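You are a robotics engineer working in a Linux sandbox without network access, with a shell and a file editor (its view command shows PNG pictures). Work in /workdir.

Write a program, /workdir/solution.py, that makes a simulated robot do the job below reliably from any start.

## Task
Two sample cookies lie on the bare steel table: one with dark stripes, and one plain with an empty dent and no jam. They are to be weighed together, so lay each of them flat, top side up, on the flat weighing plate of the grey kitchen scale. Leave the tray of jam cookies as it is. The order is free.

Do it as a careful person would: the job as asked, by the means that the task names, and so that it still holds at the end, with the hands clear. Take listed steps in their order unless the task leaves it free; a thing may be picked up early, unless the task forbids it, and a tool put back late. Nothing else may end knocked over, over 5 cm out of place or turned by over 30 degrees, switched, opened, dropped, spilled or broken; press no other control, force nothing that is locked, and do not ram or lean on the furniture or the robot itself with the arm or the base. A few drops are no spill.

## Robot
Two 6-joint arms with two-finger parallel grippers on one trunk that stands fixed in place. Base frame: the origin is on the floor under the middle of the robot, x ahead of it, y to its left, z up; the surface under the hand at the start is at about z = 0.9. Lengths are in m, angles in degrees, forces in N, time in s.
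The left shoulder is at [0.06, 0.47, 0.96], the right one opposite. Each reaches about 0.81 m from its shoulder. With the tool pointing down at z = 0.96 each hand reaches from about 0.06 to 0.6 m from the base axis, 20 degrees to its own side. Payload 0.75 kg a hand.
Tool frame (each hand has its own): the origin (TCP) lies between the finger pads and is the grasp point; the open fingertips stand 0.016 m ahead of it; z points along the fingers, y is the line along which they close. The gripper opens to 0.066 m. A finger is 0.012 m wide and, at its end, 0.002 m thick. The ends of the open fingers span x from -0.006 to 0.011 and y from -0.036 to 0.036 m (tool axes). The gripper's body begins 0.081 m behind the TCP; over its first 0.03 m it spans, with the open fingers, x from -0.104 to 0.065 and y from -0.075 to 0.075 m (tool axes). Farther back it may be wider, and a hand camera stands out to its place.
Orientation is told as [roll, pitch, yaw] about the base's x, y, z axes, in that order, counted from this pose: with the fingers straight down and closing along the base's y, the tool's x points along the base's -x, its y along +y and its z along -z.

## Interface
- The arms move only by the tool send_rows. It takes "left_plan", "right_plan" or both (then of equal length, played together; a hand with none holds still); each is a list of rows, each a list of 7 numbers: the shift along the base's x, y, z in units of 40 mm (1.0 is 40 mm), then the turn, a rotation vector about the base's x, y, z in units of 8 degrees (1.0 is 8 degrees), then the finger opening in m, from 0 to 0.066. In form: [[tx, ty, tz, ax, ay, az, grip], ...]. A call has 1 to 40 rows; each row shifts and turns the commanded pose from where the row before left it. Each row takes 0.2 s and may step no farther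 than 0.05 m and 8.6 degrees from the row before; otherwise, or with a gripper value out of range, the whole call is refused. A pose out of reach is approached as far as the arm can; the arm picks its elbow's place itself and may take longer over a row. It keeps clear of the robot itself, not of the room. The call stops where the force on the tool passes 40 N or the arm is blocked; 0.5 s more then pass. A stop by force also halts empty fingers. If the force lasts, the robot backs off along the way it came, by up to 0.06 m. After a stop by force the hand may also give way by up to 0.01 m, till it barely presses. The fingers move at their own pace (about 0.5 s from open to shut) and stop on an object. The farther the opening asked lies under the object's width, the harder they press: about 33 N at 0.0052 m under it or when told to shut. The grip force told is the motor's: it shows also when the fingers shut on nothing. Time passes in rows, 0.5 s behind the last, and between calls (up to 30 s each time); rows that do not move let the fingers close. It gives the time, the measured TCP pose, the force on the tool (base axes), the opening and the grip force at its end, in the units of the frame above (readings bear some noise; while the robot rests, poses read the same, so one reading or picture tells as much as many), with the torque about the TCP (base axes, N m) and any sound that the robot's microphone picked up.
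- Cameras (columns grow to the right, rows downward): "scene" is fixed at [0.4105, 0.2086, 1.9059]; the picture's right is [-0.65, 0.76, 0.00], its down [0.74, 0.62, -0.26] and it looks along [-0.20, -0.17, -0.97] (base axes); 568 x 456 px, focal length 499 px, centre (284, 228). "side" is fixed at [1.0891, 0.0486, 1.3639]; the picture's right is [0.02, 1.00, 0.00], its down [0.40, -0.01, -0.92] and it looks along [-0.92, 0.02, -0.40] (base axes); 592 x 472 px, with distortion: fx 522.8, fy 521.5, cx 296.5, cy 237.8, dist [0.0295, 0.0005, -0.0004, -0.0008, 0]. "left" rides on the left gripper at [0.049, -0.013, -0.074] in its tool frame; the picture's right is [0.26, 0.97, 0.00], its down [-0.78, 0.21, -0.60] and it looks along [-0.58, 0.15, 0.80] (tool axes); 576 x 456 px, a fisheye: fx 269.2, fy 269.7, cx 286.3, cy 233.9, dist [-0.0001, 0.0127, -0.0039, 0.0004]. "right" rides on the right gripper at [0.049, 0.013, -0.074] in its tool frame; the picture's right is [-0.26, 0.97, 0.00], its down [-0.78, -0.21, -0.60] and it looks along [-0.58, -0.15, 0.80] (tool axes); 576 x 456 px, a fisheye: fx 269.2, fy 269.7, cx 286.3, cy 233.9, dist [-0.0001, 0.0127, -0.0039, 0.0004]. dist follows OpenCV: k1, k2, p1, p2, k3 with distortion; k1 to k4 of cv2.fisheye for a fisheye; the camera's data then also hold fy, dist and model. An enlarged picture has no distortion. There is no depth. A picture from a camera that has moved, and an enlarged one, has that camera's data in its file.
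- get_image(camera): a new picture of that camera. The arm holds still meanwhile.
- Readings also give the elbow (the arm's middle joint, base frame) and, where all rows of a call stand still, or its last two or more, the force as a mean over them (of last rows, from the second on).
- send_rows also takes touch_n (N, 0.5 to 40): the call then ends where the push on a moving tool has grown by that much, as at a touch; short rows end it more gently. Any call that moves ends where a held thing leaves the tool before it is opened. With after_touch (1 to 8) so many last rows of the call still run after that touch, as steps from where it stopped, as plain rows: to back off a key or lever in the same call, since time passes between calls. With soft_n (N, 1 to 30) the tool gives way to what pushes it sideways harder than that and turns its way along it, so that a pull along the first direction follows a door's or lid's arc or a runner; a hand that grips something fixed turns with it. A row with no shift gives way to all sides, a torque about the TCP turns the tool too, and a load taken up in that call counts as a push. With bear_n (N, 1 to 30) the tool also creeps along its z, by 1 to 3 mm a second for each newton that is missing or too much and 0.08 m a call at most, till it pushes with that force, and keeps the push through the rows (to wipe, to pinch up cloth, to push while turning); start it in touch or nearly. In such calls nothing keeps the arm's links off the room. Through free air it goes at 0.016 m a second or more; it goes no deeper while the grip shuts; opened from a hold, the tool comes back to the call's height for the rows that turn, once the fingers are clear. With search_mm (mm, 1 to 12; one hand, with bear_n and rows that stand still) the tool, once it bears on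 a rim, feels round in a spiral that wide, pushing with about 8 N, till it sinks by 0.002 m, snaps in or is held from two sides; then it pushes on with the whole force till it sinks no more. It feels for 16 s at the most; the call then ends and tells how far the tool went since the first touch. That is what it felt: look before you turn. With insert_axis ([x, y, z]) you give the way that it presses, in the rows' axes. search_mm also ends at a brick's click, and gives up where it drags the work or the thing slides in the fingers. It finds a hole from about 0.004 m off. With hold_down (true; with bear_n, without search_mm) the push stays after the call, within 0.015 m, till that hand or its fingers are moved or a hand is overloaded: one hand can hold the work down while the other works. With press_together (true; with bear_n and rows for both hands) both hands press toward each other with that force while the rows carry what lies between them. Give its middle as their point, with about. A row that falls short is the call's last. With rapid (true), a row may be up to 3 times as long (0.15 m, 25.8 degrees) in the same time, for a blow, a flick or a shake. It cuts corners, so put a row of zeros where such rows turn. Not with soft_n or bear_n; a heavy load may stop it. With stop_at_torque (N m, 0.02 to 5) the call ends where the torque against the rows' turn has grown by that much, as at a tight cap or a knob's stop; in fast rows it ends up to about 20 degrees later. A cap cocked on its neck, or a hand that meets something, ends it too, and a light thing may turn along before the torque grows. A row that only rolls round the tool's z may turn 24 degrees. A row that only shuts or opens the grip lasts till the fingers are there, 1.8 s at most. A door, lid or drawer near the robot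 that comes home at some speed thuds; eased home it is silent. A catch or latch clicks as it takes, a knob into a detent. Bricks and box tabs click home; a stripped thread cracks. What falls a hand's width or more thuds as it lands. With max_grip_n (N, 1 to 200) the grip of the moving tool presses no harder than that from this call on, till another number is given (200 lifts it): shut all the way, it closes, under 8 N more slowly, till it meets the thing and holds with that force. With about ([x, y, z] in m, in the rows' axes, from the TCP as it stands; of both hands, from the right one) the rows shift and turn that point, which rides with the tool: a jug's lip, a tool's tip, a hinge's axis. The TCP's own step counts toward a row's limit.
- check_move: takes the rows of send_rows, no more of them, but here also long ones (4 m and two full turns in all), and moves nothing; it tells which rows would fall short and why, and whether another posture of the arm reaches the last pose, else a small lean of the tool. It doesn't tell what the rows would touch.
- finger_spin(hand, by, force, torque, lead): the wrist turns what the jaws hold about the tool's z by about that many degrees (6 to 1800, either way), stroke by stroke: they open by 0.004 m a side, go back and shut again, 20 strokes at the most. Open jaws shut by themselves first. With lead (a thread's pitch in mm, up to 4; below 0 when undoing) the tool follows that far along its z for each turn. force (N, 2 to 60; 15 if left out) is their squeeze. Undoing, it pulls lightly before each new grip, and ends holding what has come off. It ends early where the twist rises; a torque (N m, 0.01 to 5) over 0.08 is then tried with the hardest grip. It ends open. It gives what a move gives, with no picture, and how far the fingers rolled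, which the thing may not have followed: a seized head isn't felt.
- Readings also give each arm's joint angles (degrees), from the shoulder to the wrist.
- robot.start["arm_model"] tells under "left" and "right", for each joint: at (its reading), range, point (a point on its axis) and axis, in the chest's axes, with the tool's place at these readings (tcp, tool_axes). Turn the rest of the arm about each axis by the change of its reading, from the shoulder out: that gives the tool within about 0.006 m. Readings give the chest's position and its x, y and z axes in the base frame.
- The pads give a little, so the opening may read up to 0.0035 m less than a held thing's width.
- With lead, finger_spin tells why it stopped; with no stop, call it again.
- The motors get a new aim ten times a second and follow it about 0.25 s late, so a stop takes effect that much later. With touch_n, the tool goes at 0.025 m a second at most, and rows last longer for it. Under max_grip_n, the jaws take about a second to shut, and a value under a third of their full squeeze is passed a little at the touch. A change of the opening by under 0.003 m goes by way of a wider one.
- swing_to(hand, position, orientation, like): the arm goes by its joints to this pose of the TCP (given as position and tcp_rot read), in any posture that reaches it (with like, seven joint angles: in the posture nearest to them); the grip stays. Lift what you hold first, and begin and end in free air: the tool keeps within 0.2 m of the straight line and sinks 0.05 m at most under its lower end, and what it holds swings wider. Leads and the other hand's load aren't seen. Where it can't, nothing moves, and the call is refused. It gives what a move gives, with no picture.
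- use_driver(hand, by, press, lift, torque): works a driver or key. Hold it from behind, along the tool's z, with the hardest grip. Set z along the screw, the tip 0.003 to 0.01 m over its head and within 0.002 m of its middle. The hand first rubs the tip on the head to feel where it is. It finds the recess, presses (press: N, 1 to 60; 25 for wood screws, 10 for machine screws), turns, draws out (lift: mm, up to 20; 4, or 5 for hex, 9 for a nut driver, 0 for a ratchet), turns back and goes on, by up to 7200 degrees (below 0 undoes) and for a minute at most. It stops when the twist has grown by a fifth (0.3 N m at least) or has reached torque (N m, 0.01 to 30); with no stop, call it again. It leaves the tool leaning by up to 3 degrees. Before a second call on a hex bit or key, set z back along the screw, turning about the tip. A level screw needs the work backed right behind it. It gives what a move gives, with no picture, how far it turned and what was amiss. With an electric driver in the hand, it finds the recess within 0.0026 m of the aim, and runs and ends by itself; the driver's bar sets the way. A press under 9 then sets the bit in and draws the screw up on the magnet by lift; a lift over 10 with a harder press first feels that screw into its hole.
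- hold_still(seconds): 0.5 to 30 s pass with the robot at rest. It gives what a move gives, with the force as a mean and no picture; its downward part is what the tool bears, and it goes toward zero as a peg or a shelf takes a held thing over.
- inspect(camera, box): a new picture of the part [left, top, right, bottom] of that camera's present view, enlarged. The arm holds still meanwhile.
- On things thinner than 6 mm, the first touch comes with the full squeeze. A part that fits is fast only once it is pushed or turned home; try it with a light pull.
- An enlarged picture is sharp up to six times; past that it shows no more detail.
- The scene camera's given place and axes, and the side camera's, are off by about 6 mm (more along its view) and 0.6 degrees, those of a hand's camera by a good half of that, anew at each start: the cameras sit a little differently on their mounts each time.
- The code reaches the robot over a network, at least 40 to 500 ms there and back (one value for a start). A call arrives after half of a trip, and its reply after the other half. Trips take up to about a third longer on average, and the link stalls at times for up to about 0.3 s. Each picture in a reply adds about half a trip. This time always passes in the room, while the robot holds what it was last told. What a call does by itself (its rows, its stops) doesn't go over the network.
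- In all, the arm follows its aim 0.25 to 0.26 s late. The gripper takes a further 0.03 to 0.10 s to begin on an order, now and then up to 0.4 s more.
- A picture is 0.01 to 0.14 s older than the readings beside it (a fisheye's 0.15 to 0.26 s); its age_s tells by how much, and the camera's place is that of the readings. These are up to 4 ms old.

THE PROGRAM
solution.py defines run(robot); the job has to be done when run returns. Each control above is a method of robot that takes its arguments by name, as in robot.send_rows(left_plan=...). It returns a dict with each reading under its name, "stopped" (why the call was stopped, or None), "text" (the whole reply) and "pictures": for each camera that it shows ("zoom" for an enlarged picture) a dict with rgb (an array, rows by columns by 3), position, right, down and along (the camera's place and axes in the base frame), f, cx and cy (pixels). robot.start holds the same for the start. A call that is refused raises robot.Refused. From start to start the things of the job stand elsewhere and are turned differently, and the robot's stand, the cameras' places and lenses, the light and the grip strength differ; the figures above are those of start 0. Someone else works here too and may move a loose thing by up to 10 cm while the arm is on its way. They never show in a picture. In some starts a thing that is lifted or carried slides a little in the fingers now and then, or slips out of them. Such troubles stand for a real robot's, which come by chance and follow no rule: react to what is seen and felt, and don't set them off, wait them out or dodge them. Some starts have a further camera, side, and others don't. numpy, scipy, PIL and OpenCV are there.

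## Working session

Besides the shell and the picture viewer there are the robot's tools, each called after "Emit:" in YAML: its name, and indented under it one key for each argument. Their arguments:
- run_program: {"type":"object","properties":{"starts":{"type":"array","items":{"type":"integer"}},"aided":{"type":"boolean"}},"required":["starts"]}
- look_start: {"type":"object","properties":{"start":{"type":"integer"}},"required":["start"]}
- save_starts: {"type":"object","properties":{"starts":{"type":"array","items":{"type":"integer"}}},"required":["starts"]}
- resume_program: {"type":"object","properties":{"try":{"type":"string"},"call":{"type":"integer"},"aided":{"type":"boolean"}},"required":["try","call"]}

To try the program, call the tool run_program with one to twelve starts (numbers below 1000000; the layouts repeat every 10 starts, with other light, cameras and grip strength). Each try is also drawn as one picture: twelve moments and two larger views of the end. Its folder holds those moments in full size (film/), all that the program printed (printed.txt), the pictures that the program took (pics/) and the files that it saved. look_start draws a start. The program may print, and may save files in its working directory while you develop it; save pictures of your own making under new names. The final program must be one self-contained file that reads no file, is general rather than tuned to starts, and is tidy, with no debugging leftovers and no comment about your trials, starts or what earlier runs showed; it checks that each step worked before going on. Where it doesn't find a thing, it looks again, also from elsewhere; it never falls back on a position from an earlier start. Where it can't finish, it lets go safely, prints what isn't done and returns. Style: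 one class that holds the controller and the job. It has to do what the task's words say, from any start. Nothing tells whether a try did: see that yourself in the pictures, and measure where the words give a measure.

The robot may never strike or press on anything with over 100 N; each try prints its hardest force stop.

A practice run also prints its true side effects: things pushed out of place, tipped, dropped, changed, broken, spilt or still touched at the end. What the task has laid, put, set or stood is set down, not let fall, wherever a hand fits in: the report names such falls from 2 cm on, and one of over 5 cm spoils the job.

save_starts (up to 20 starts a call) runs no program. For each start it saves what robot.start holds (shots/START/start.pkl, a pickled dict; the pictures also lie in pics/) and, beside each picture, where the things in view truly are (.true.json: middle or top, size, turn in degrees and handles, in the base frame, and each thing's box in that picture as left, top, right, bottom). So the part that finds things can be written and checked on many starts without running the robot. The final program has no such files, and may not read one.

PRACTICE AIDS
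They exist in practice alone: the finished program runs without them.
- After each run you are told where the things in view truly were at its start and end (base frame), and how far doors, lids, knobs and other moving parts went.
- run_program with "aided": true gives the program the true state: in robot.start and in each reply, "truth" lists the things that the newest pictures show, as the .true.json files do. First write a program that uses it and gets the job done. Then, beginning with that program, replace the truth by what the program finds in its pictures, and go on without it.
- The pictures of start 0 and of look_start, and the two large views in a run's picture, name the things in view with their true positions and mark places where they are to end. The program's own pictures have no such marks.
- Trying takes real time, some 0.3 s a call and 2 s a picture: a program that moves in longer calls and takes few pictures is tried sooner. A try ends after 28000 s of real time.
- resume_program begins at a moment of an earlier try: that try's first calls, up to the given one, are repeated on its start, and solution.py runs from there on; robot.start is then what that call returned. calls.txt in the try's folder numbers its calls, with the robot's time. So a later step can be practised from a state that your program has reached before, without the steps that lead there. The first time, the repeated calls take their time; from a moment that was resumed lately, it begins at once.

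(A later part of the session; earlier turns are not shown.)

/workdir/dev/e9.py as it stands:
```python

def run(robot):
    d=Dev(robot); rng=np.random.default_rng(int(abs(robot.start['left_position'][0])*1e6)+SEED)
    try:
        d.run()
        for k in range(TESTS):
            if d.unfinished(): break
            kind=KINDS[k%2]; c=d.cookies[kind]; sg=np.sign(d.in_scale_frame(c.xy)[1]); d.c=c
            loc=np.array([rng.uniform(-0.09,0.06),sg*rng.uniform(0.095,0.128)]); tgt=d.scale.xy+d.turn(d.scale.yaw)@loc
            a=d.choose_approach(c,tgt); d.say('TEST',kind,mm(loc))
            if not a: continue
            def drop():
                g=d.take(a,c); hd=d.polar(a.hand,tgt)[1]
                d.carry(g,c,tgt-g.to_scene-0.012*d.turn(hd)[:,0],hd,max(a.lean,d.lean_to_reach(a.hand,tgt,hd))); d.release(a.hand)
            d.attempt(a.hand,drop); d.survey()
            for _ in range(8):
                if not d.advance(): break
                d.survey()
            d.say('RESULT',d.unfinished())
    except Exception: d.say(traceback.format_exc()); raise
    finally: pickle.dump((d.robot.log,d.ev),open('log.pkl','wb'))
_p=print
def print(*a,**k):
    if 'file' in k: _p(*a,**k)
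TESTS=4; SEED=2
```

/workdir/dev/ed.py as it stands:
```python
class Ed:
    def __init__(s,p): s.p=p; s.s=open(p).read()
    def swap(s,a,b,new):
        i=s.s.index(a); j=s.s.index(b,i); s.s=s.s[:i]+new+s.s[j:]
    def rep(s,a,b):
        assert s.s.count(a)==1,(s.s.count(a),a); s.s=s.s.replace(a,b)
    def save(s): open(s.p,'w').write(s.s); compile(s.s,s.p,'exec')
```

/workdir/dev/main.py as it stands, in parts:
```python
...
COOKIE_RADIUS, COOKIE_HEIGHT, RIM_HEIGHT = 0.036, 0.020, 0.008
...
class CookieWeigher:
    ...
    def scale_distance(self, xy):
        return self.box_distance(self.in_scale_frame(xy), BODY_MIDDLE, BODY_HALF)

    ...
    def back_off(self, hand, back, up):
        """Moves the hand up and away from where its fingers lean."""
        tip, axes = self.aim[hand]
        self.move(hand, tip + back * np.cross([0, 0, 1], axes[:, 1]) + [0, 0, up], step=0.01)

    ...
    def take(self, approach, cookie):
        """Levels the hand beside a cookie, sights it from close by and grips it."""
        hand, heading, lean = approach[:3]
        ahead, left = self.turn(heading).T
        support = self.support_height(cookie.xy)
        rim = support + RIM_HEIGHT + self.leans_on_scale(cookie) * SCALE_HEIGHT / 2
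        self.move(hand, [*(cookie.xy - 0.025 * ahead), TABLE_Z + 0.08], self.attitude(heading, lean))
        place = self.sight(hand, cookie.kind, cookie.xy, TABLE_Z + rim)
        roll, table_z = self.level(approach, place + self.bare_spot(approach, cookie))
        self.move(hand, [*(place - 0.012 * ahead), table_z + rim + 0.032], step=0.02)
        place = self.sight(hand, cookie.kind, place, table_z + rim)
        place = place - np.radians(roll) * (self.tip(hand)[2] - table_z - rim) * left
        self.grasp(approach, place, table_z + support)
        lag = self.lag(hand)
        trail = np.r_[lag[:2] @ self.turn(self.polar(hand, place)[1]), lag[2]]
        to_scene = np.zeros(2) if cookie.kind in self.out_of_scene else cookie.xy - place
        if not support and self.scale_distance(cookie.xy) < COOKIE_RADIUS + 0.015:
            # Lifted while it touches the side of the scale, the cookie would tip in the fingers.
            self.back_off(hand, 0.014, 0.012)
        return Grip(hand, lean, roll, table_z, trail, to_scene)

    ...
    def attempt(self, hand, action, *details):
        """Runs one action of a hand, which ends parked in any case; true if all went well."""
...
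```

```bash
cd /workdir && for n in 188 295 328 358 386 416; do grep -A3 -B1 "grasp@$n " runs/034_start2/moves.txt | grep -v '^##' | cut -c1-112 | sed 's/roll [-0-9.]* w/w/'; echo; done
```

```text
188 307.2 r grip tip (410.1,-74.5,4.2) lag (-2.0,-0.5,3.0) F [-27.  -1.   0.] w 0.0621 14.4
189 309.0 r mv tip (408.1,-85.4,3.0) lag (-0.7,2.7,-10.2) F [29.  2.  5.] w 0.0618 16.0
190 310.6 r mv tip (409.1,-85.4,35.3) lag (-0.1,2.0,-11.8) F [-10.   0.  -8.] w 0.0617 0.0
191 311.8 r mv tip (409.1,-83.7,36.7) lag (0.0,0.0,0.0) F [-6.  0. -3.] w 0.0506 0.0 stopped in row 1 (

295 483.7 l grip tip (385.8,157.6,7.2) lag (-10.7,-3.6,6.6) F [-19.  -2.   4.] w 0.0644 17.1
296 484.9 l mv tip (380.7,162.2,7.1) lag (-4.1,-0.2,-5.6) F [20.  1.  3.] w 0.0644 17.0
297 486.3 l mv tip (375.7,166.5,22.8) lag (-10.6,-0.6,-18.2) F [ -1.  -1. -10.] w 0.0644 17.1
298 487.6 l mv tip (375.9,166.0,35.2) lag (-10.1,-0.9,-18.5) F [ -1.  -1. -10.] w 0.0644 17.6

328 538.9 l grip tip (429.5,146.8,3.7) lag (-10.2,2.8,4.5) F [-21.   3.  -1.] w 0.0576 17.0
329 540.6 l mv tip (428.0,157.3,2.9) lag (-9.4,-1.0,-8.3) F [26. -1.  3.] w 0.053 7.8
330 542.2 l mv tip (426.8,159.4,25.9) lag (-11.6,-0.1,-18.1) F [  0.  -1. -10.] w 0.053 8.0
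331 543.3 l mv tip (428.4,159.1,37.2) lag (-10.2,0.7,-16.6) F [ -3.  -1. -10.] w 0.053 7.9

358 589.2 l grip tip (432.6,146.4,3.0) lag (-8.9,2.3,3.7) F [-7.  1.  3.] w 0.0611 14.5
359 590.9 l mv tip (429.0,155.2,1.1) lag (-6.0,-1.5,-10.3) F [18. -2. -1.] w 0.0534 11.6
360 592.4 l mv tip (427.4,158.2,12.2) lag (0.0,0.0,0.0) F [ 5. -1.  4.] w 0.0509 0.1 stopped in row 4 

386 637.1 l grip tip (437.7,145.4,4.8) lag (-3.4,4.3,-3.0) F [-25.   2.   2.] w 0.0617 13.8
387 638.3 l mv tip (430.2,152.0,4.7) lag (0.1,0.7,-15.1) F [26.  1.  4.] w 0.0617 14.3
388 639.9 l mv tip (427.9,154.2,26.1) lag (-3.1,0.9,-24.5) F [-3. -1. -8.] w 0.0616 13.9
389 641.0 l mv tip (428.4,154.0,35.0) lag (-2.6,1.1,-25.0) F [-3. -1. -9.] w 0.0616 13.9

416 692.8 l grip tip (455.4,140.6,3.9) lag (-5.0,5.0,3.9) F [-9.  1.  3.] w 0.061 14.6
417 694.5 l mv tip (453.3,151.4,1.5) lag (0.0,0.0,0.0) F [6. 0. 3.] w 0.0501 0.1 stopped in row 2 (lef
418 696.3 l mv tip (452.5,162.3,25.1) lag (-0.1,-1.4,-16.4) F [-1. -1. -8.] w 0.0658 0.0
```

```bash
cd /workdir && PYTHONPATH=dev python3 - <<'E'
from ed import Ed
e=Ed('dev/main.py')
e.rep('''        if not support and self.scale_distance(cookie.xy) < COOKIE_RADIUS + 0.015:
            # Lifted while it touches the side of the scale, the cookie would tip in the fingers.
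            self.back_off(hand, 0.014, 0.012)
''','''        if -0.003 < self.scale_distance(cookie.xy) - COOKIE_RADIUS < 0.015:
            # Lifted while it touches the side of the scale, the cookie would tip in the fingers.
            self.back_off(hand, 0.014, 0.015)
''')
e.save()
s=open('dev/e9.py').read()
s=s.replace('rng.uniform(-0.09,0.06),sg*rng.uniform(0.095,0.128)','rng.uniform(-0.1,0.05),sg*rng.uniform(0.123,0.132)')
s=s.replace('d.attempt(a.hand,drop)','d.attempt(a.hand,d.transfer,a,c,tgt)')
open('dev/e13.py','w').write(s)
E
cat dev/main.py dev/harness.py dev/e13.py > solution.py
```

```text
(no output)
```

Emit:
run_program:
  starts: [62,66]
  aided: true

```text
start 62: the program ran to its end; ended at 563 s after 443 calls; force stops 0; side effects: none; picture: runs/035_start62/film.png
truly, at the start (base frame, m): striped cookie middle [0.395, 0.268, 0.91], turned 98.0 degrees; kitchen scale pan top [0.458, 0.05, 0.918], turned -90.0 degrees; plain test cookie middle [0.437, -0.243, 0.91], turned 120.0 degrees; kitchen scale tare button middle [0.354, -0.005, 0.919], slid to -0.0 (shut 0.0, open 0.002); kitchen scale middle [0.44, 0.05, 0.909], turned -90.0 degrees; jam cookie middle [0.658, 0.209, 0.913], turned 128.0 degrees; jam cookie middle [0.654, 0.098, 0.913], turned -115.0 degrees; jam cookie middle [0.66, 0.295, 0.912], turned 18.0 degrees; jam cookie middle [0.658, -0.009, 0.913], turned -63.0 degrees; jam cookie middle [0.648, -0.109, 0.913], turned -45.0 degrees
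truly, at the end (base frame, m): striped cookie middle [0.488, 0.072, 0.928], turned 45.0 degrees; kitchen scale pan top [0.461, 0.042, 0.918], turned -89.0 degrees; plain test cookie middle [0.434, 0.03, 0.928], turned 144.0 degrees; kitchen scale tare button middle [0.358, -0.015, 0.919], slid to -0.0 (shut 0.0, open 0.002); kitchen scale middle [0.443, 0.041, 0.909], turned -89.0 degrees
truly, parts that move: kitchen scale tare button slides from 0 (shut) to 2 (open) mm: -0 at the start, -0 to -0 on the way, -0 at the end

start 66: the program ran to its end; ended at 708 s after 479 calls; force stops 0; side effects: none; picture: runs/035_start66/film.png
truly, at the start (base frame, m): striped cookie middle [0.298, 0.286, 0.91], turned -135.0 degrees; kitchen scale pan top [0.408, 0.0, 0.918], turned -90.0 degrees; plain test cookie middle [0.347, -0.165, 0.91], turned 141.0 degrees; kitchen scale tare button middle [0.304, -0.055, 0.919], slid to -0.0 (shut 0.0, open 0.002); kitchen scale middle [0.39, 0.0, 0.909], turned -90.0 degrees; jam cookie middle [0.608, 0.159, 0.913], turned 128.0 degrees; jam cookie middle [0.61, 0.245, 0.912], turned 18.0 degrees; jam cookie middle [0.604, 0.048, 0.913], turned -115.0 degrees; jam cookie middle [0.608, -0.059, 0.913], turned -63.0 degrees; jam cookie middle [0.598, -0.159, 0.913], turned -45.0 degrees; jam cookie middle [0.706, 0.153, 0.913], turned 180.0 degrees; jam cookie middle [0.61, -0.267, 0.913], turned 56.0 degrees; jam cookie middle [0.716, 0.251, 0.913], turned -85.0 degrees
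truly, at the end (base frame, m): striped cookie middle [0.382, 0.026, 0.928], turned -50.0 degrees; kitchen scale pan top [0.409, -0.004, 0.918], turned -92.0 degrees; plain test cookie middle [0.432, -0.036, 0.928], turned 139.0 degrees; kitchen scale tare button middle [0.303, -0.055, 0.919], slid to -0.0 (shut 0.0, open 0.002); kitchen scale middle [0.391, -0.003, 0.909], turned -92.0 degrees
truly, parts that move: kitchen scale tare button slides from 0 (shut) to 2 (open) mm: -0 at the start, -0 to -0 on the way, -0 at the end
```

```bash
cd /workdir && python3 dev/res.py '035_*' | sed -E 's/^(TEST . \S+).*=>/\1 =>/'; cp dev/main.py dev/main_v7.py; cp dev/main.py solution.py
```

```text
== 035_start62 => P(-21,-293) S(-63,218)
 lS sw0 L-8 tr42 @25 z1.9 [65.5,65.1] dz-5..0 low2.3 F15 t1 w63.9 for(27,30) => P(-21,-293) S(27,27)
 rP sw0 L-4 tr42 @71 z1.9 [65.3,64.8] dz-4..0 low-1.9 F12 t4 w64.2 for(-27,-30) => P(-30,-37) S(27,27)
TEST S (-92.2,124.9) => P(-30,-37) S(-88,122)
 lS sw10 L-8 tr-4 @180 z1.6 [63.2,62.8] dz-3..-1 low2.0 F13 t2 w61.4 for(23,25) => P(-29,-37) S(18,26) SCALE MOVED 2,-6
TEST P (-51.0,-128.2) => P(-49,-133) S(21,30)
 FAIL call 261 P the table under the fingers is not bare => P(-91,-190) S(21,30)
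 rP sw0 L-6 tr42 @287 z1.4 [65.2,65.0] dz-4..1 low-2.0 F14 t5 w64.2 for(-29,-31) => P(-33,-37) S(20,30)
TEST S (19.3,128.3) => P(-33,-37) S(15,125)
 lS sw0 L-8 tr-4 @392 z1.4 [65.7,65.3] dz-4..-2 low1.7 F14 t1 w64.3 for(21,24) => P(-34,-36) S(23,26)
TEST P (34.1,-125.0) => P(-27,-12) S(27,30)
== 035_start66 => P(-61,-165) S(-110,286)
 rP sw0 L-8 tr42 @25 z1.6 [65.3,65.2] dz-3..1 low-1.1 F17 t4 w64.4 for(27,-30) => P(24,-29) S(-110,287)
 lS sw0 L-8 tr42 @73 z2.6 [65.4,65.0] dz-5..-1 low2.0 F15 t0 w64.3 for(-27,29) => P(23,-29) S(-26,27)
TEST S (-16.4,125.9) => P(23,-29) S(-19,121)
 lS sw10 L-8 tr-4 @176 z2.3 [65.6,65.4] dz-6..-2 low2.4 F14 t0 w64.8 for(-26,30) => P(22,-29) S(-27,33) SCALE MOVED 2,-4
TEST P (9.0,-131.0) => P(-13,-142) S(-27,33)
 rP sw-5 L-8 tr20 @250 z2.5 [65.1,64.8] dz-3..-1 low-1.3 F13 t1 w64.3 for(25,-27) => P(18,-29) S(-27,33)
TEST S (-8.2,126.1) => P(19,-31) S(-29,54)
 lS sw0 L-4 tr14 @327 z1.7 [65.4,65.1] dz-1..1 low1.2 F17 t0 w64.7 for(-27,30) => P(20,-31) S(-25,25)
TEST P (-95.3,-124.4) => P(-100,-123) S(-27,30)
 rP sw0 L-8 tr-6 @425 z2.3 [65.4,64.8] dz-1..0 SLIP => P(-19,-69) S(-27,30)
 rP sw0 L-8 tr19 @457 z1.9 [65.4,64.8] dz-2..-1 low-1.4 F14 t3 w64.1 for(25,-28) => P(23,-32) S(-27,30)
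```

```bash
cd /workdir && cmp dev/main.py solution.py && echo same && awk 'length>110' solution.py | wc -l && grep -c '^class ' solution.py && grep -n '^\s*#' solution.py | grep -v -- '-----' | cut -c1-120
```

```text
same
0
1
23:# The scale in its own frame: origin at the plate's middle, x away from the display.
40:# Where a hand searches from: distance from its shoulder and angle toward the robot's middle.
219:        # Glare bleaches the colour, and then the brightness has to help.
299:        # To a hand's camera, a finger in front of any cookie looks like jam.
458:        # A tilted cookie is narrower, and would jam in fully open fingers once it lies flat.
487:        # The table is only known to reach, and to be free, as far as the things that stand on it.
537:        # Leaning fingers meet the rim higher up, where it slopes and a hard squeeze pops it out.
576:            # Lifted while it touches the side of the scale, the cookie would tip in the fingers.
603:            # Friction holds the hand lower while the arm folds than while it stretches.
631:        # The narrower the grip has become, the farther the cookie stands out of the fingers.
660:            # Only from within the scene camera's view can a cookie be laid exactly.
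```

Emit:
run_program:
  starts: [20410,31721,42832,53943,64154,75265,86376,97487,108598,219609]

```text
start 20410: the program ran to its end; ended at 191 s after 139 calls; force stops 0; side effects: none; picture: runs/036_start20410/film.png
truly, at the start (base frame, m): striped cookie middle [0.332, 0.397, 0.91], turned -44.0 degrees; kitchen scale pan top [0.408, 0.05, 0.918], turned -90.0 degrees; plain test cookie middle [0.379, -0.228, 0.91], turned 142.0 degrees; kitchen scale tare button middle [0.304, -0.005, 0.919], slid to -0.0 (shut 0.0, open 0.002); kitchen scale middle [0.39, 0.05, 0.909], turned -90.0 degrees; jam cookie middle [0.608, 0.209, 0.913], turned 128.0 degrees; jam cookie middle [0.61, 0.295, 0.912], turned 18.0 degrees; jam cookie middle [0.598, -0.109, 0.913], turned -45.0 degrees; jam cookie middle [0.604, 0.098, 0.913], turned -115.0 degrees; jam cookie middle [0.608, -0.009, 0.913], turned -63.0 degrees; jam cookie middle [0.61, -0.217, 0.913], turned 56.0 degrees; jam cookie middle [0.706, 0.203, 0.913], turned 180.0 degrees; jam cookie middle [0.716, 0.301, 0.913], turned -85.0 degrees; jam cookie middle [0.71, 0.094, 0.913], turned -5.0 degrees; jam cookie middle [0.706, -0.09, 0.913], turned 58.0 degrees
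truly, at the end (base frame, m): striped cookie middle [0.435, 0.077, 0.928], turned -82.0 degrees; kitchen scale pan top [0.408, 0.05, 0.918], turned -90.0 degrees; plain test cookie middle [0.386, 0.024, 0.928], turned 155.0 degrees; kitchen scale tare button middle [0.304, -0.005, 0.919], slid to -0.0 (shut 0.0, open 0.002); kitchen scale middle [0.39, 0.05, 0.909], turned -90.0 degrees
truly, parts that move: kitchen scale tare button slides from 0 (shut) to 2 (open) mm: -0 at the start, -0 to -0 on the way, -0 at the end
The left hand starts over: the striped cookie is not under the hand
The left hand starts over: stopped in row 2 (left hand): the held thing left the tool; the commanded pose is now the measured one
Both sample cookies lie on the weighing plate.

start 31721: the program ran to its end; ended at 140 s after 93 calls; force stops 0; side effects: none; picture: runs/036_start31721/film.png
truly, at the start (base frame, m): striped cookie middle [0.424, 0.185, 0.91], turned 165.0 degrees; kitchen scale pan top [0.408, 0.0, 0.918], turned -90.0 degrees; plain test cookie middle [0.384, -0.227, 0.91], turned -58.0 degrees; kitchen scale tare button middle [0.304, -0.055, 0.919], slid to -0.0 (shut 0.0, open 0.002); kitchen scale middle [0.39, 0.0, 0.909], turned -90.0 degrees; jam cookie middle [0.598, -0.159, 0.913], turned -45.0 degrees; jam cookie middle [0.608, -0.059, 0.913], turned -63.0 degrees; jam cookie middle [0.61, -0.267, 0.913], turned 56.0 degrees; jam cookie middle [0.6, 0.934, 1.045], turned 99.0 degrees; jam cookie middle [0.601, 0.924, 0.969], turned -65.0 degrees; jam cookie middle [0.608, 0.917, 0.893], turned -126.0 degrees; jam cookie middle [0.604, 0.048, 0.913], turned -115.0 degrees; jam cookie middle [0.705, -0.14, 0.913],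 turned 58.0 degrees; jam cookie middle [0.611, 0.917, 0.818], turned -141.0 degrees; jam cookie middle [0.603, 1.026, 0.97], turned 133.0 degrees; jam cookie middle [0.717, -0.263, 0.913], turned -165.0 degrees
truly, at the end (base frame, m): striped cookie middle [0.436, 0.034, 0.928], turned 162.0 degrees; kitchen scale pan top [0.408, 0.0, 0.918], turned -90.0 degrees; plain test cookie middle [0.386, -0.028, 0.928], turned -39.0 degrees; kitchen scale tare button middle [0.304, -0.055, 0.919], slid to -0.0 (shut 0.0, open 0.002); kitchen scale middle [0.39, 0.0, 0.909], turned -90.0 degrees
truly, parts that move: kitchen scale tare button slides from 0 (shut) to 2 (open) mm: -0 at the start, -0 to -0 on the way, -0 at the end
Both sample cookies lie on the weighing plate.

start 42832: the program ran to its end; ended at 140 s after 106 calls; force stops 0; side effects: none; picture: runs/036_start42832/film.png
truly, at the start (base frame, m): striped cookie middle [0.395, 0.268, 0.91], turned 98.0 degrees; kitchen scale pan top [0.458, 0.05, 0.918], turned -90.0 degrees; plain test cookie middle [0.437, -0.243, 0.91], turned 120.0 degrees; kitchen scale tare button middle [0.354, -0.005, 0.919], slid to -0.0 (shut 0.0, open 0.002); kitchen scale middle [0.44, 0.05, 0.909], turned -90.0 degrees; jam cookie middle [0.648, -0.109, 0.913], turned -45.0 degrees; jam cookie middle [0.654, 0.098, 0.913], turned -115.0 degrees; jam cookie middle [0.658, -0.009, 0.913], turned -63.0 degrees; jam cookie middle [0.658, 0.209, 0.913], turned 128.0 degrees; jam cookie middle [0.66, -0.217, 0.913], turned 56.0 degrees
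truly, at the end (base frame, m): striped cookie middle [0.483, 0.081, 0.928], turned 80.0 degrees; kitchen scale pan top [0.457, 0.05, 0.918], turned -90.0 degrees; plain test cookie middle [0.428, 0.015, 0.928], turned 142.0 degrees; kitchen scale tare button middle [0.353, -0.005, 0.919], slid to -0.0 (shut 0.0, open 0.002); kitchen scale middle [0.439, 0.05, 0.909], turned -90.0 degrees
truly, parts that move: kitchen scale tare button slides from 0 (shut) to 2 (open) mm: -0 at the start, -0 to -0 on the way, -0 at the end
The left hand starts over: the table under the fingers is not bare
Both sample cookies lie on the weighing plate.

start 53943: the program ran to its end; ended at 137 s after 102 calls; force stops 0; side effects: none; picture: runs/036_start53943/film.png
truly, at the start (base frame, m): striped cookie middle [0.366, 0.32, 0.91], turned 134.0 degrees; kitchen scale pan top [0.458, 0.0, 0.918], turned -90.0 degrees; plain test cookie middle [0.405, -0.325, 0.91], turned 167.0 degrees; kitchen scale tare button middle [0.354, -0.055, 0.919], slid to -0.0 (shut 0.0, open 0.002); kitchen scale middle [0.44, 0.0, 0.909], turned -90.0 degrees; jam cookie middle [0.648, -0.159, 0.913], turned -45.0 degrees; jam cookie middle [0.654, 0.048, 0.913], turned -115.0 degrees; jam cookie middle [0.658, 0.159, 0.913], turned 128.0 degrees; jam cookie middle [0.658, -0.059, 0.913], turned -63.0 degrees
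truly, at the end (base frame, m): striped cookie middle [0.43, 0.015, 0.928], turned 94.0 degrees; kitchen scale pan top [0.458, 0.0, 0.918], turned -90.0 degrees; plain test cookie middle [0.483, -0.034, 0.928], turned 177.0 degrees; kitchen scale tare button middle [0.354, -0.055, 0.919], slid to -0.0 (shut 0.0, open 0.002); kitchen scale middle [0.44, 0.0, 0.909], turned -90.0 degrees
truly, parts that move: kitchen scale tare button slides from 0 (shut) to 2 (open) mm: -0 at the start, -0 to -0 on the way, -0 at the end
Both sample cookies lie on the weighing plate.

start 64154: the program ran to its end; ended at 240 s after 164 calls; force stops 0; side effects: none; picture: runs/036_start64154/film.png
truly, at the start (base frame, m): striped cookie middle [0.377, 0.222, 0.91], turned 29.0 degrees; kitchen scale pan top [0.408, 0.0, 0.918], turned -90.0 degrees; plain test cookie middle [0.361, -0.162, 0.91], turned -149.0 degrees; kitchen scale tare button middle [0.304, -0.055, 0.919], slid to -0.0 (shut 0.0, open 0.002); kitchen scale middle [0.39, 0.0, 0.909], turned -90.0 degrees; jam cookie middle [0.608, 0.159, 0.913], turned 128.0 degrees; jam cookie middle [0.604, 0.048, 0.913], turned -115.0 degrees; jam cookie middle [0.61, 0.245, 0.912], turned 18.0 degrees; jam cookie middle [0.598, -0.159, 0.913], turned -45.0 degrees; jam cookie middle [0.608, -0.059, 0.913], turned -63.0 degrees; jam cookie middle [0.61, -0.267, 0.913], turned 56.0 degrees; jam cookie middle [0.706, 0.153, 0.913], turned 180.0 degrees; jam cookie middle [0.71, 0.044, 0.913], turned -5.0 degrees; jam cookie middle [0.716, 0.251, 0.913], turned -85.0 degrees
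truly, at the end (base frame, m): striped cookie middle [0.432, 0.028, 0.928], turned 0.0 degrees; kitchen scale pan top [0.408, 0.0, 0.918], turned -90.0 degrees; plain test cookie middle [0.372, -0.028, 0.928], turned -135.0 degrees; kitchen scale tare button middle [0.304, -0.055, 0.919], slid to -0.0 (shut 0.0, open 0.002); kitchen scale middle [0.39, 0.0, 0.909], turned -90.0 degrees
truly, parts that move: kitchen scale tare button slides from 0 (shut) to 2 (open) mm: -0 at the start, -0 to -0 on the way, -0 at the end
The left hand starts over: the striped cookie is not under the hand
Both sample cookies lie on the weighing plate.

start 75265: the program ran to its end; ended at 141 s after 96 calls; force stops 0; side effects: none; picture: runs/036_start75265/film.png
truly, at the start (base frame, m): striped cookie middle [0.454, 0.326, 0.91], turned 10.0 degrees; kitchen scale pan top [0.458, 0.05, 0.918], turned -90.0 degrees; plain test cookie middle [0.526, -0.129, 0.91], turned 114.0 degrees; kitchen scale tare button middle [0.354, -0.005, 0.919], slid to -0.0 (shut 0.0, open 0.002); kitchen scale middle [0.44, 0.05, 0.909], turned -90.0 degrees; jam cookie middle [0.648, -0.109, 0.913], turned -45.0 degrees; jam cookie middle [0.658, 0.209, 0.913], turned 128.0 degrees; jam cookie middle [0.658, -0.009, 0.913], turned -63.0 degrees; jam cookie middle [0.654, 0.098, 0.913], turned -115.0 degrees; jam cookie middle [0.66, 0.295, 0.912], turned 18.0 degrees; jam cookie middle [0.66, -0.217, 0.913], turned 56.0 degrees
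truly, at the end (base frame, m): striped cookie middle [0.491, 0.081, 0.928], turned -8.0 degrees; kitchen scale pan top [0.458, 0.05, 0.918], turned -90.0 degrees; plain test cookie middle [0.438, 0.019, 0.928], turned 138.0 degrees; kitchen scale tare button middle [0.354, -0.005, 0.919], slid to -0.0 (shut 0.0, open 0.002); kitchen scale middle [0.44, 0.05, 0.909], turned -90.0 degrees
truly, parts that move: kitchen scale tare button slides from 0 (shut) to 2 (open) mm: -0 at the start, -0 to -0 on the way, -0 at the end
Both sample cookies lie on the weighing plate.

start 86376: the program ran to its end; ended at 211 s after 151 calls; force stops 0; side effects: none; picture: runs/036_start86376/film.png
truly, at the start (base frame, m): striped cookie middle [0.298, 0.286, 0.91], turned -134.0 degrees; kitchen scale pan top [0.408, 0.0, 0.918], turned -90.0 degrees; plain test cookie middle [0.347, -0.165, 0.91], turned 141.0 degrees; kitchen scale tare button middle [0.304, -0.055, 0.919], slid to -0.0 (shut 0.0, open 0.002); kitchen scale middle [0.39, 0.0, 0.909], turned -90.0 degrees; jam cookie middle [0.608, 0.159, 0.913], turned 128.0 degrees; jam cookie middle [0.61, 0.245, 0.912], turned 18.0 degrees; jam cookie middle [0.598, -0.159, 0.913], turned -45.0 degrees; jam cookie middle [0.608, -0.059, 0.913], turned -63.0 degrees; jam cookie middle [0.604, 0.048, 0.913], turned -115.0 degrees; jam cookie middle [0.61, -0.267, 0.913], turned 56.0 degrees; jam cookie middle [0.706, 0.153, 0.913], turned 180.0 degrees
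truly, at the end (base frame, m): striped cookie middle [0.436, 0.028, 0.928], turned -148.0 degrees; kitchen scale pan top [0.407, 0.0, 0.918], turned -90.0 degrees; plain test cookie middle [0.376, -0.03, 0.928], turned 148.0 degrees; kitchen scale tare button middle [0.303, -0.056, 0.919], slid to -0.0 (shut 0.0, open 0.002); kitchen scale middle [0.389, 0.0, 0.909], turned -90.0 degrees
truly, parts that move: kitchen scale tare button slides from 0 (shut) to 2 (open) mm: -0 at the start, -0 to -0 on the way, -0 at the end
The left hand starts over: stopped in row 2 (left hand): the held thing left the tool; the commanded pose is now the measured one
The left hand starts over: the cookie slipped out of the fingers
Both sample cookies lie on the weighing plate.

start 97487: the program ran to its end; ended at 216 s after 151 calls; force stops 0; side effects: none; picture: runs/036_start97487/film.png
truly, at the start (base frame, m): striped cookie middle [0.353, 0.165, 0.91], turned 80.0 degrees; kitchen scale pan top [0.408, 0.0, 0.918], turned -90.0 degrees; plain test cookie middle [0.317, -0.309, 0.91], turned -13.0 degrees; kitchen scale tare button middle [0.304, -0.055, 0.919], slid to -0.0 (shut 0.0, open 0.002); kitchen scale middle [0.39, 0.0, 0.909], turned -90.0 degrees; jam cookie middle [0.598, -0.159, 0.913], turned -45.0 degrees; jam cookie middle [0.604, 0.048, 0.913], turned -115.0 degrees; jam cookie middle [0.61, -0.267, 0.913], turned 56.0 degrees; jam cookie middle [0.608, -0.059, 0.913], turned -63.0 degrees; jam cookie middle [0.608, 0.159, 0.913], turned 128.0 degrees; jam cookie middle [0.61, 0.245, 0.912], turned 18.0 degrees; jam cookie middle [0.705, -0.14, 0.913], turned 58.0 degrees
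truly, at the end (base frame, m): striped cookie middle [0.381, 0.03, 0.928], turned 76.0 degrees; kitchen scale pan top [0.408, 0.0, 0.918], turned -90.0 degrees; plain test cookie middle [0.43, -0.031, 0.928], turned -42.0 degrees; kitchen scale tare button middle [0.304, -0.055, 0.919], slid to -0.0 (shut 0.0, open 0.002); kitchen scale middle [0.39, 0.0, 0.909], turned -90.0 degrees
truly, parts that move: kitchen scale tare button slides from 0 (shut) to 2 (open) mm: -0 at the start, -0 to -0 on the way, -0 at the end
The right hand starts over: the cookie slipped out of the fingers
The right hand starts over: stopped in row 4 (right hand): the held thing left the tool; the commanded pose is now the measured one
Both sample cookies lie on the weighing plate.

start 108598: the program ran to its end; ended at 146 s after 113 calls; force stops 0; side effects: none; picture: runs/036_start108598/film.png
truly, at the start (base frame, m): striped cookie middle [0.332, 0.22, 0.91], turned -111.0 degrees; kitchen scale pan top [0.408, 0.0, 0.918], turned -90.0 degrees; plain test cookie middle [0.329, -0.181, 0.91], turned 115.0 degrees; kitchen scale tare button middle [0.304, -0.055, 0.919], slid to -0.0 (shut 0.0, open 0.002); kitchen scale middle [0.39, 0.0, 0.909], turned -90.0 degrees; jam cookie middle [0.598, -0.159, 0.913], turned -45.0 degrees; jam cookie middle [0.608, -0.059, 0.913], turned -63.0 degrees; jam cookie middle [0.604, 0.048, 0.913], turned -115.0 degrees; jam cookie middle [0.608, 0.159, 0.913], turned 128.0 degrees; jam cookie middle [0.61, -0.267, 0.913], turned 56.0 degrees; jam cookie middle [0.61, 0.245, 0.912], turned 18.0 degrees
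truly, at the end (base frame, m): striped cookie middle [0.424, 0.035, 0.928], turned -129.0 degrees; kitchen scale pan top [0.409, 0.002, 0.918], turned -89.0 degrees; plain test cookie middle [0.382, -0.033, 0.928], turned 147.0 degrees; kitchen scale tare button middle [0.305, -0.054, 0.919], slid to -0.0 (shut 0.0, open 0.002); kitchen scale middle [0.391, 0.002, 0.909], turned -89.0 degrees
truly, parts that move: kitchen scale tare button slides from 0 (shut) to 2 (open) mm: -0 at the start, -0 to -0 on the way, -0 at the end
The right hand starts over: the plain cookie is not under the hand
Both sample cookies lie on the weighing plate.

start 219609: the program ran to its end; ended at 157 s after 106 calls; force stops 0; side effects: none; picture: runs/036_start219609/film.png
truly, at the start (base frame, m): striped cookie middle [0.476, 0.165, 0.91], turned 153.0 degrees; kitchen scale pan top [0.458, 0.0, 0.918], turned -90.0 degrees; plain test cookie middle [0.447, -0.308, 0.91], turned 93.0 degrees; kitchen scale tare button middle [0.354, -0.055, 0.919], slid to -0.0 (shut 0.0, open 0.002); kitchen scale middle [0.44, 0.0, 0.909], turned -90.0 degrees; jam cookie middle [0.648, -0.159, 0.913], turned -45.0 degrees; jam cookie middle [0.65, 0.934, 1.045], turned 99.0 degrees; jam cookie middle [0.651, 0.924, 0.969], turned -65.0 degrees; jam cookie middle [0.66, -0.267, 0.913], turned 56.0 degrees; jam cookie middle [0.658, -0.059, 0.913], turned -63.0 degrees; jam cookie middle [0.657, 0.918, 0.893], turned -126.0 degrees
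truly, at the end (base frame, m): striped cookie middle [0.482, 0.031, 0.928], turned 140.0 degrees; kitchen scale pan top [0.458, 0.0, 0.918], turned -90.0 degrees; plain test cookie middle [0.435, -0.035, 0.928], turned 133.0 degrees; kitchen scale tare button middle [0.354, -0.055, 0.919], slid to -0.0 (shut 0.0, open 0.002); kitchen scale middle [0.44, 0.0, 0.909], turned -90.0 degrees
truly, parts that move: kitchen scale tare button slides from 0 (shut) to 2 (open) mm: -0 at the start, -0 to -0 on the way, -0 at the end
Both sample cookies lie on the weighing plate.
```

```bash
cd /workdir && cmp solution.py dev/main_v7.py && ls -d runs/036* && ls runs/036_start20410 runs/036_start20410/film && ls runs/036_start20410/pics | tail -12
```

```text
runs/036_start108598
runs/036_start20410
runs/036_start219609
runs/036_start31721
runs/036_start42832
runs/036_start53943
runs/036_start64154
runs/036_start75265
runs/036_start86376
runs/036_start97487
runs/036_start20410:
calls.txt
film
film.png
pics
printed.txt
solution.py

runs/036_start20410/film:
00_0s.png
01_11s.png
02_29s.png
03_49s.png
04_66s.png
05_79s.png
06_96s.png
07_116s.png
08_133s.png
09_159s.png
10_177s.png
11_191s.png
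115_scene.json
115_scene.png
117_right.json
117_right.png
119_right.json
119_right.png
130_right.json
130_right.png
153_scene.json
153_scene.png
166_scene.json
166_scene.png
```

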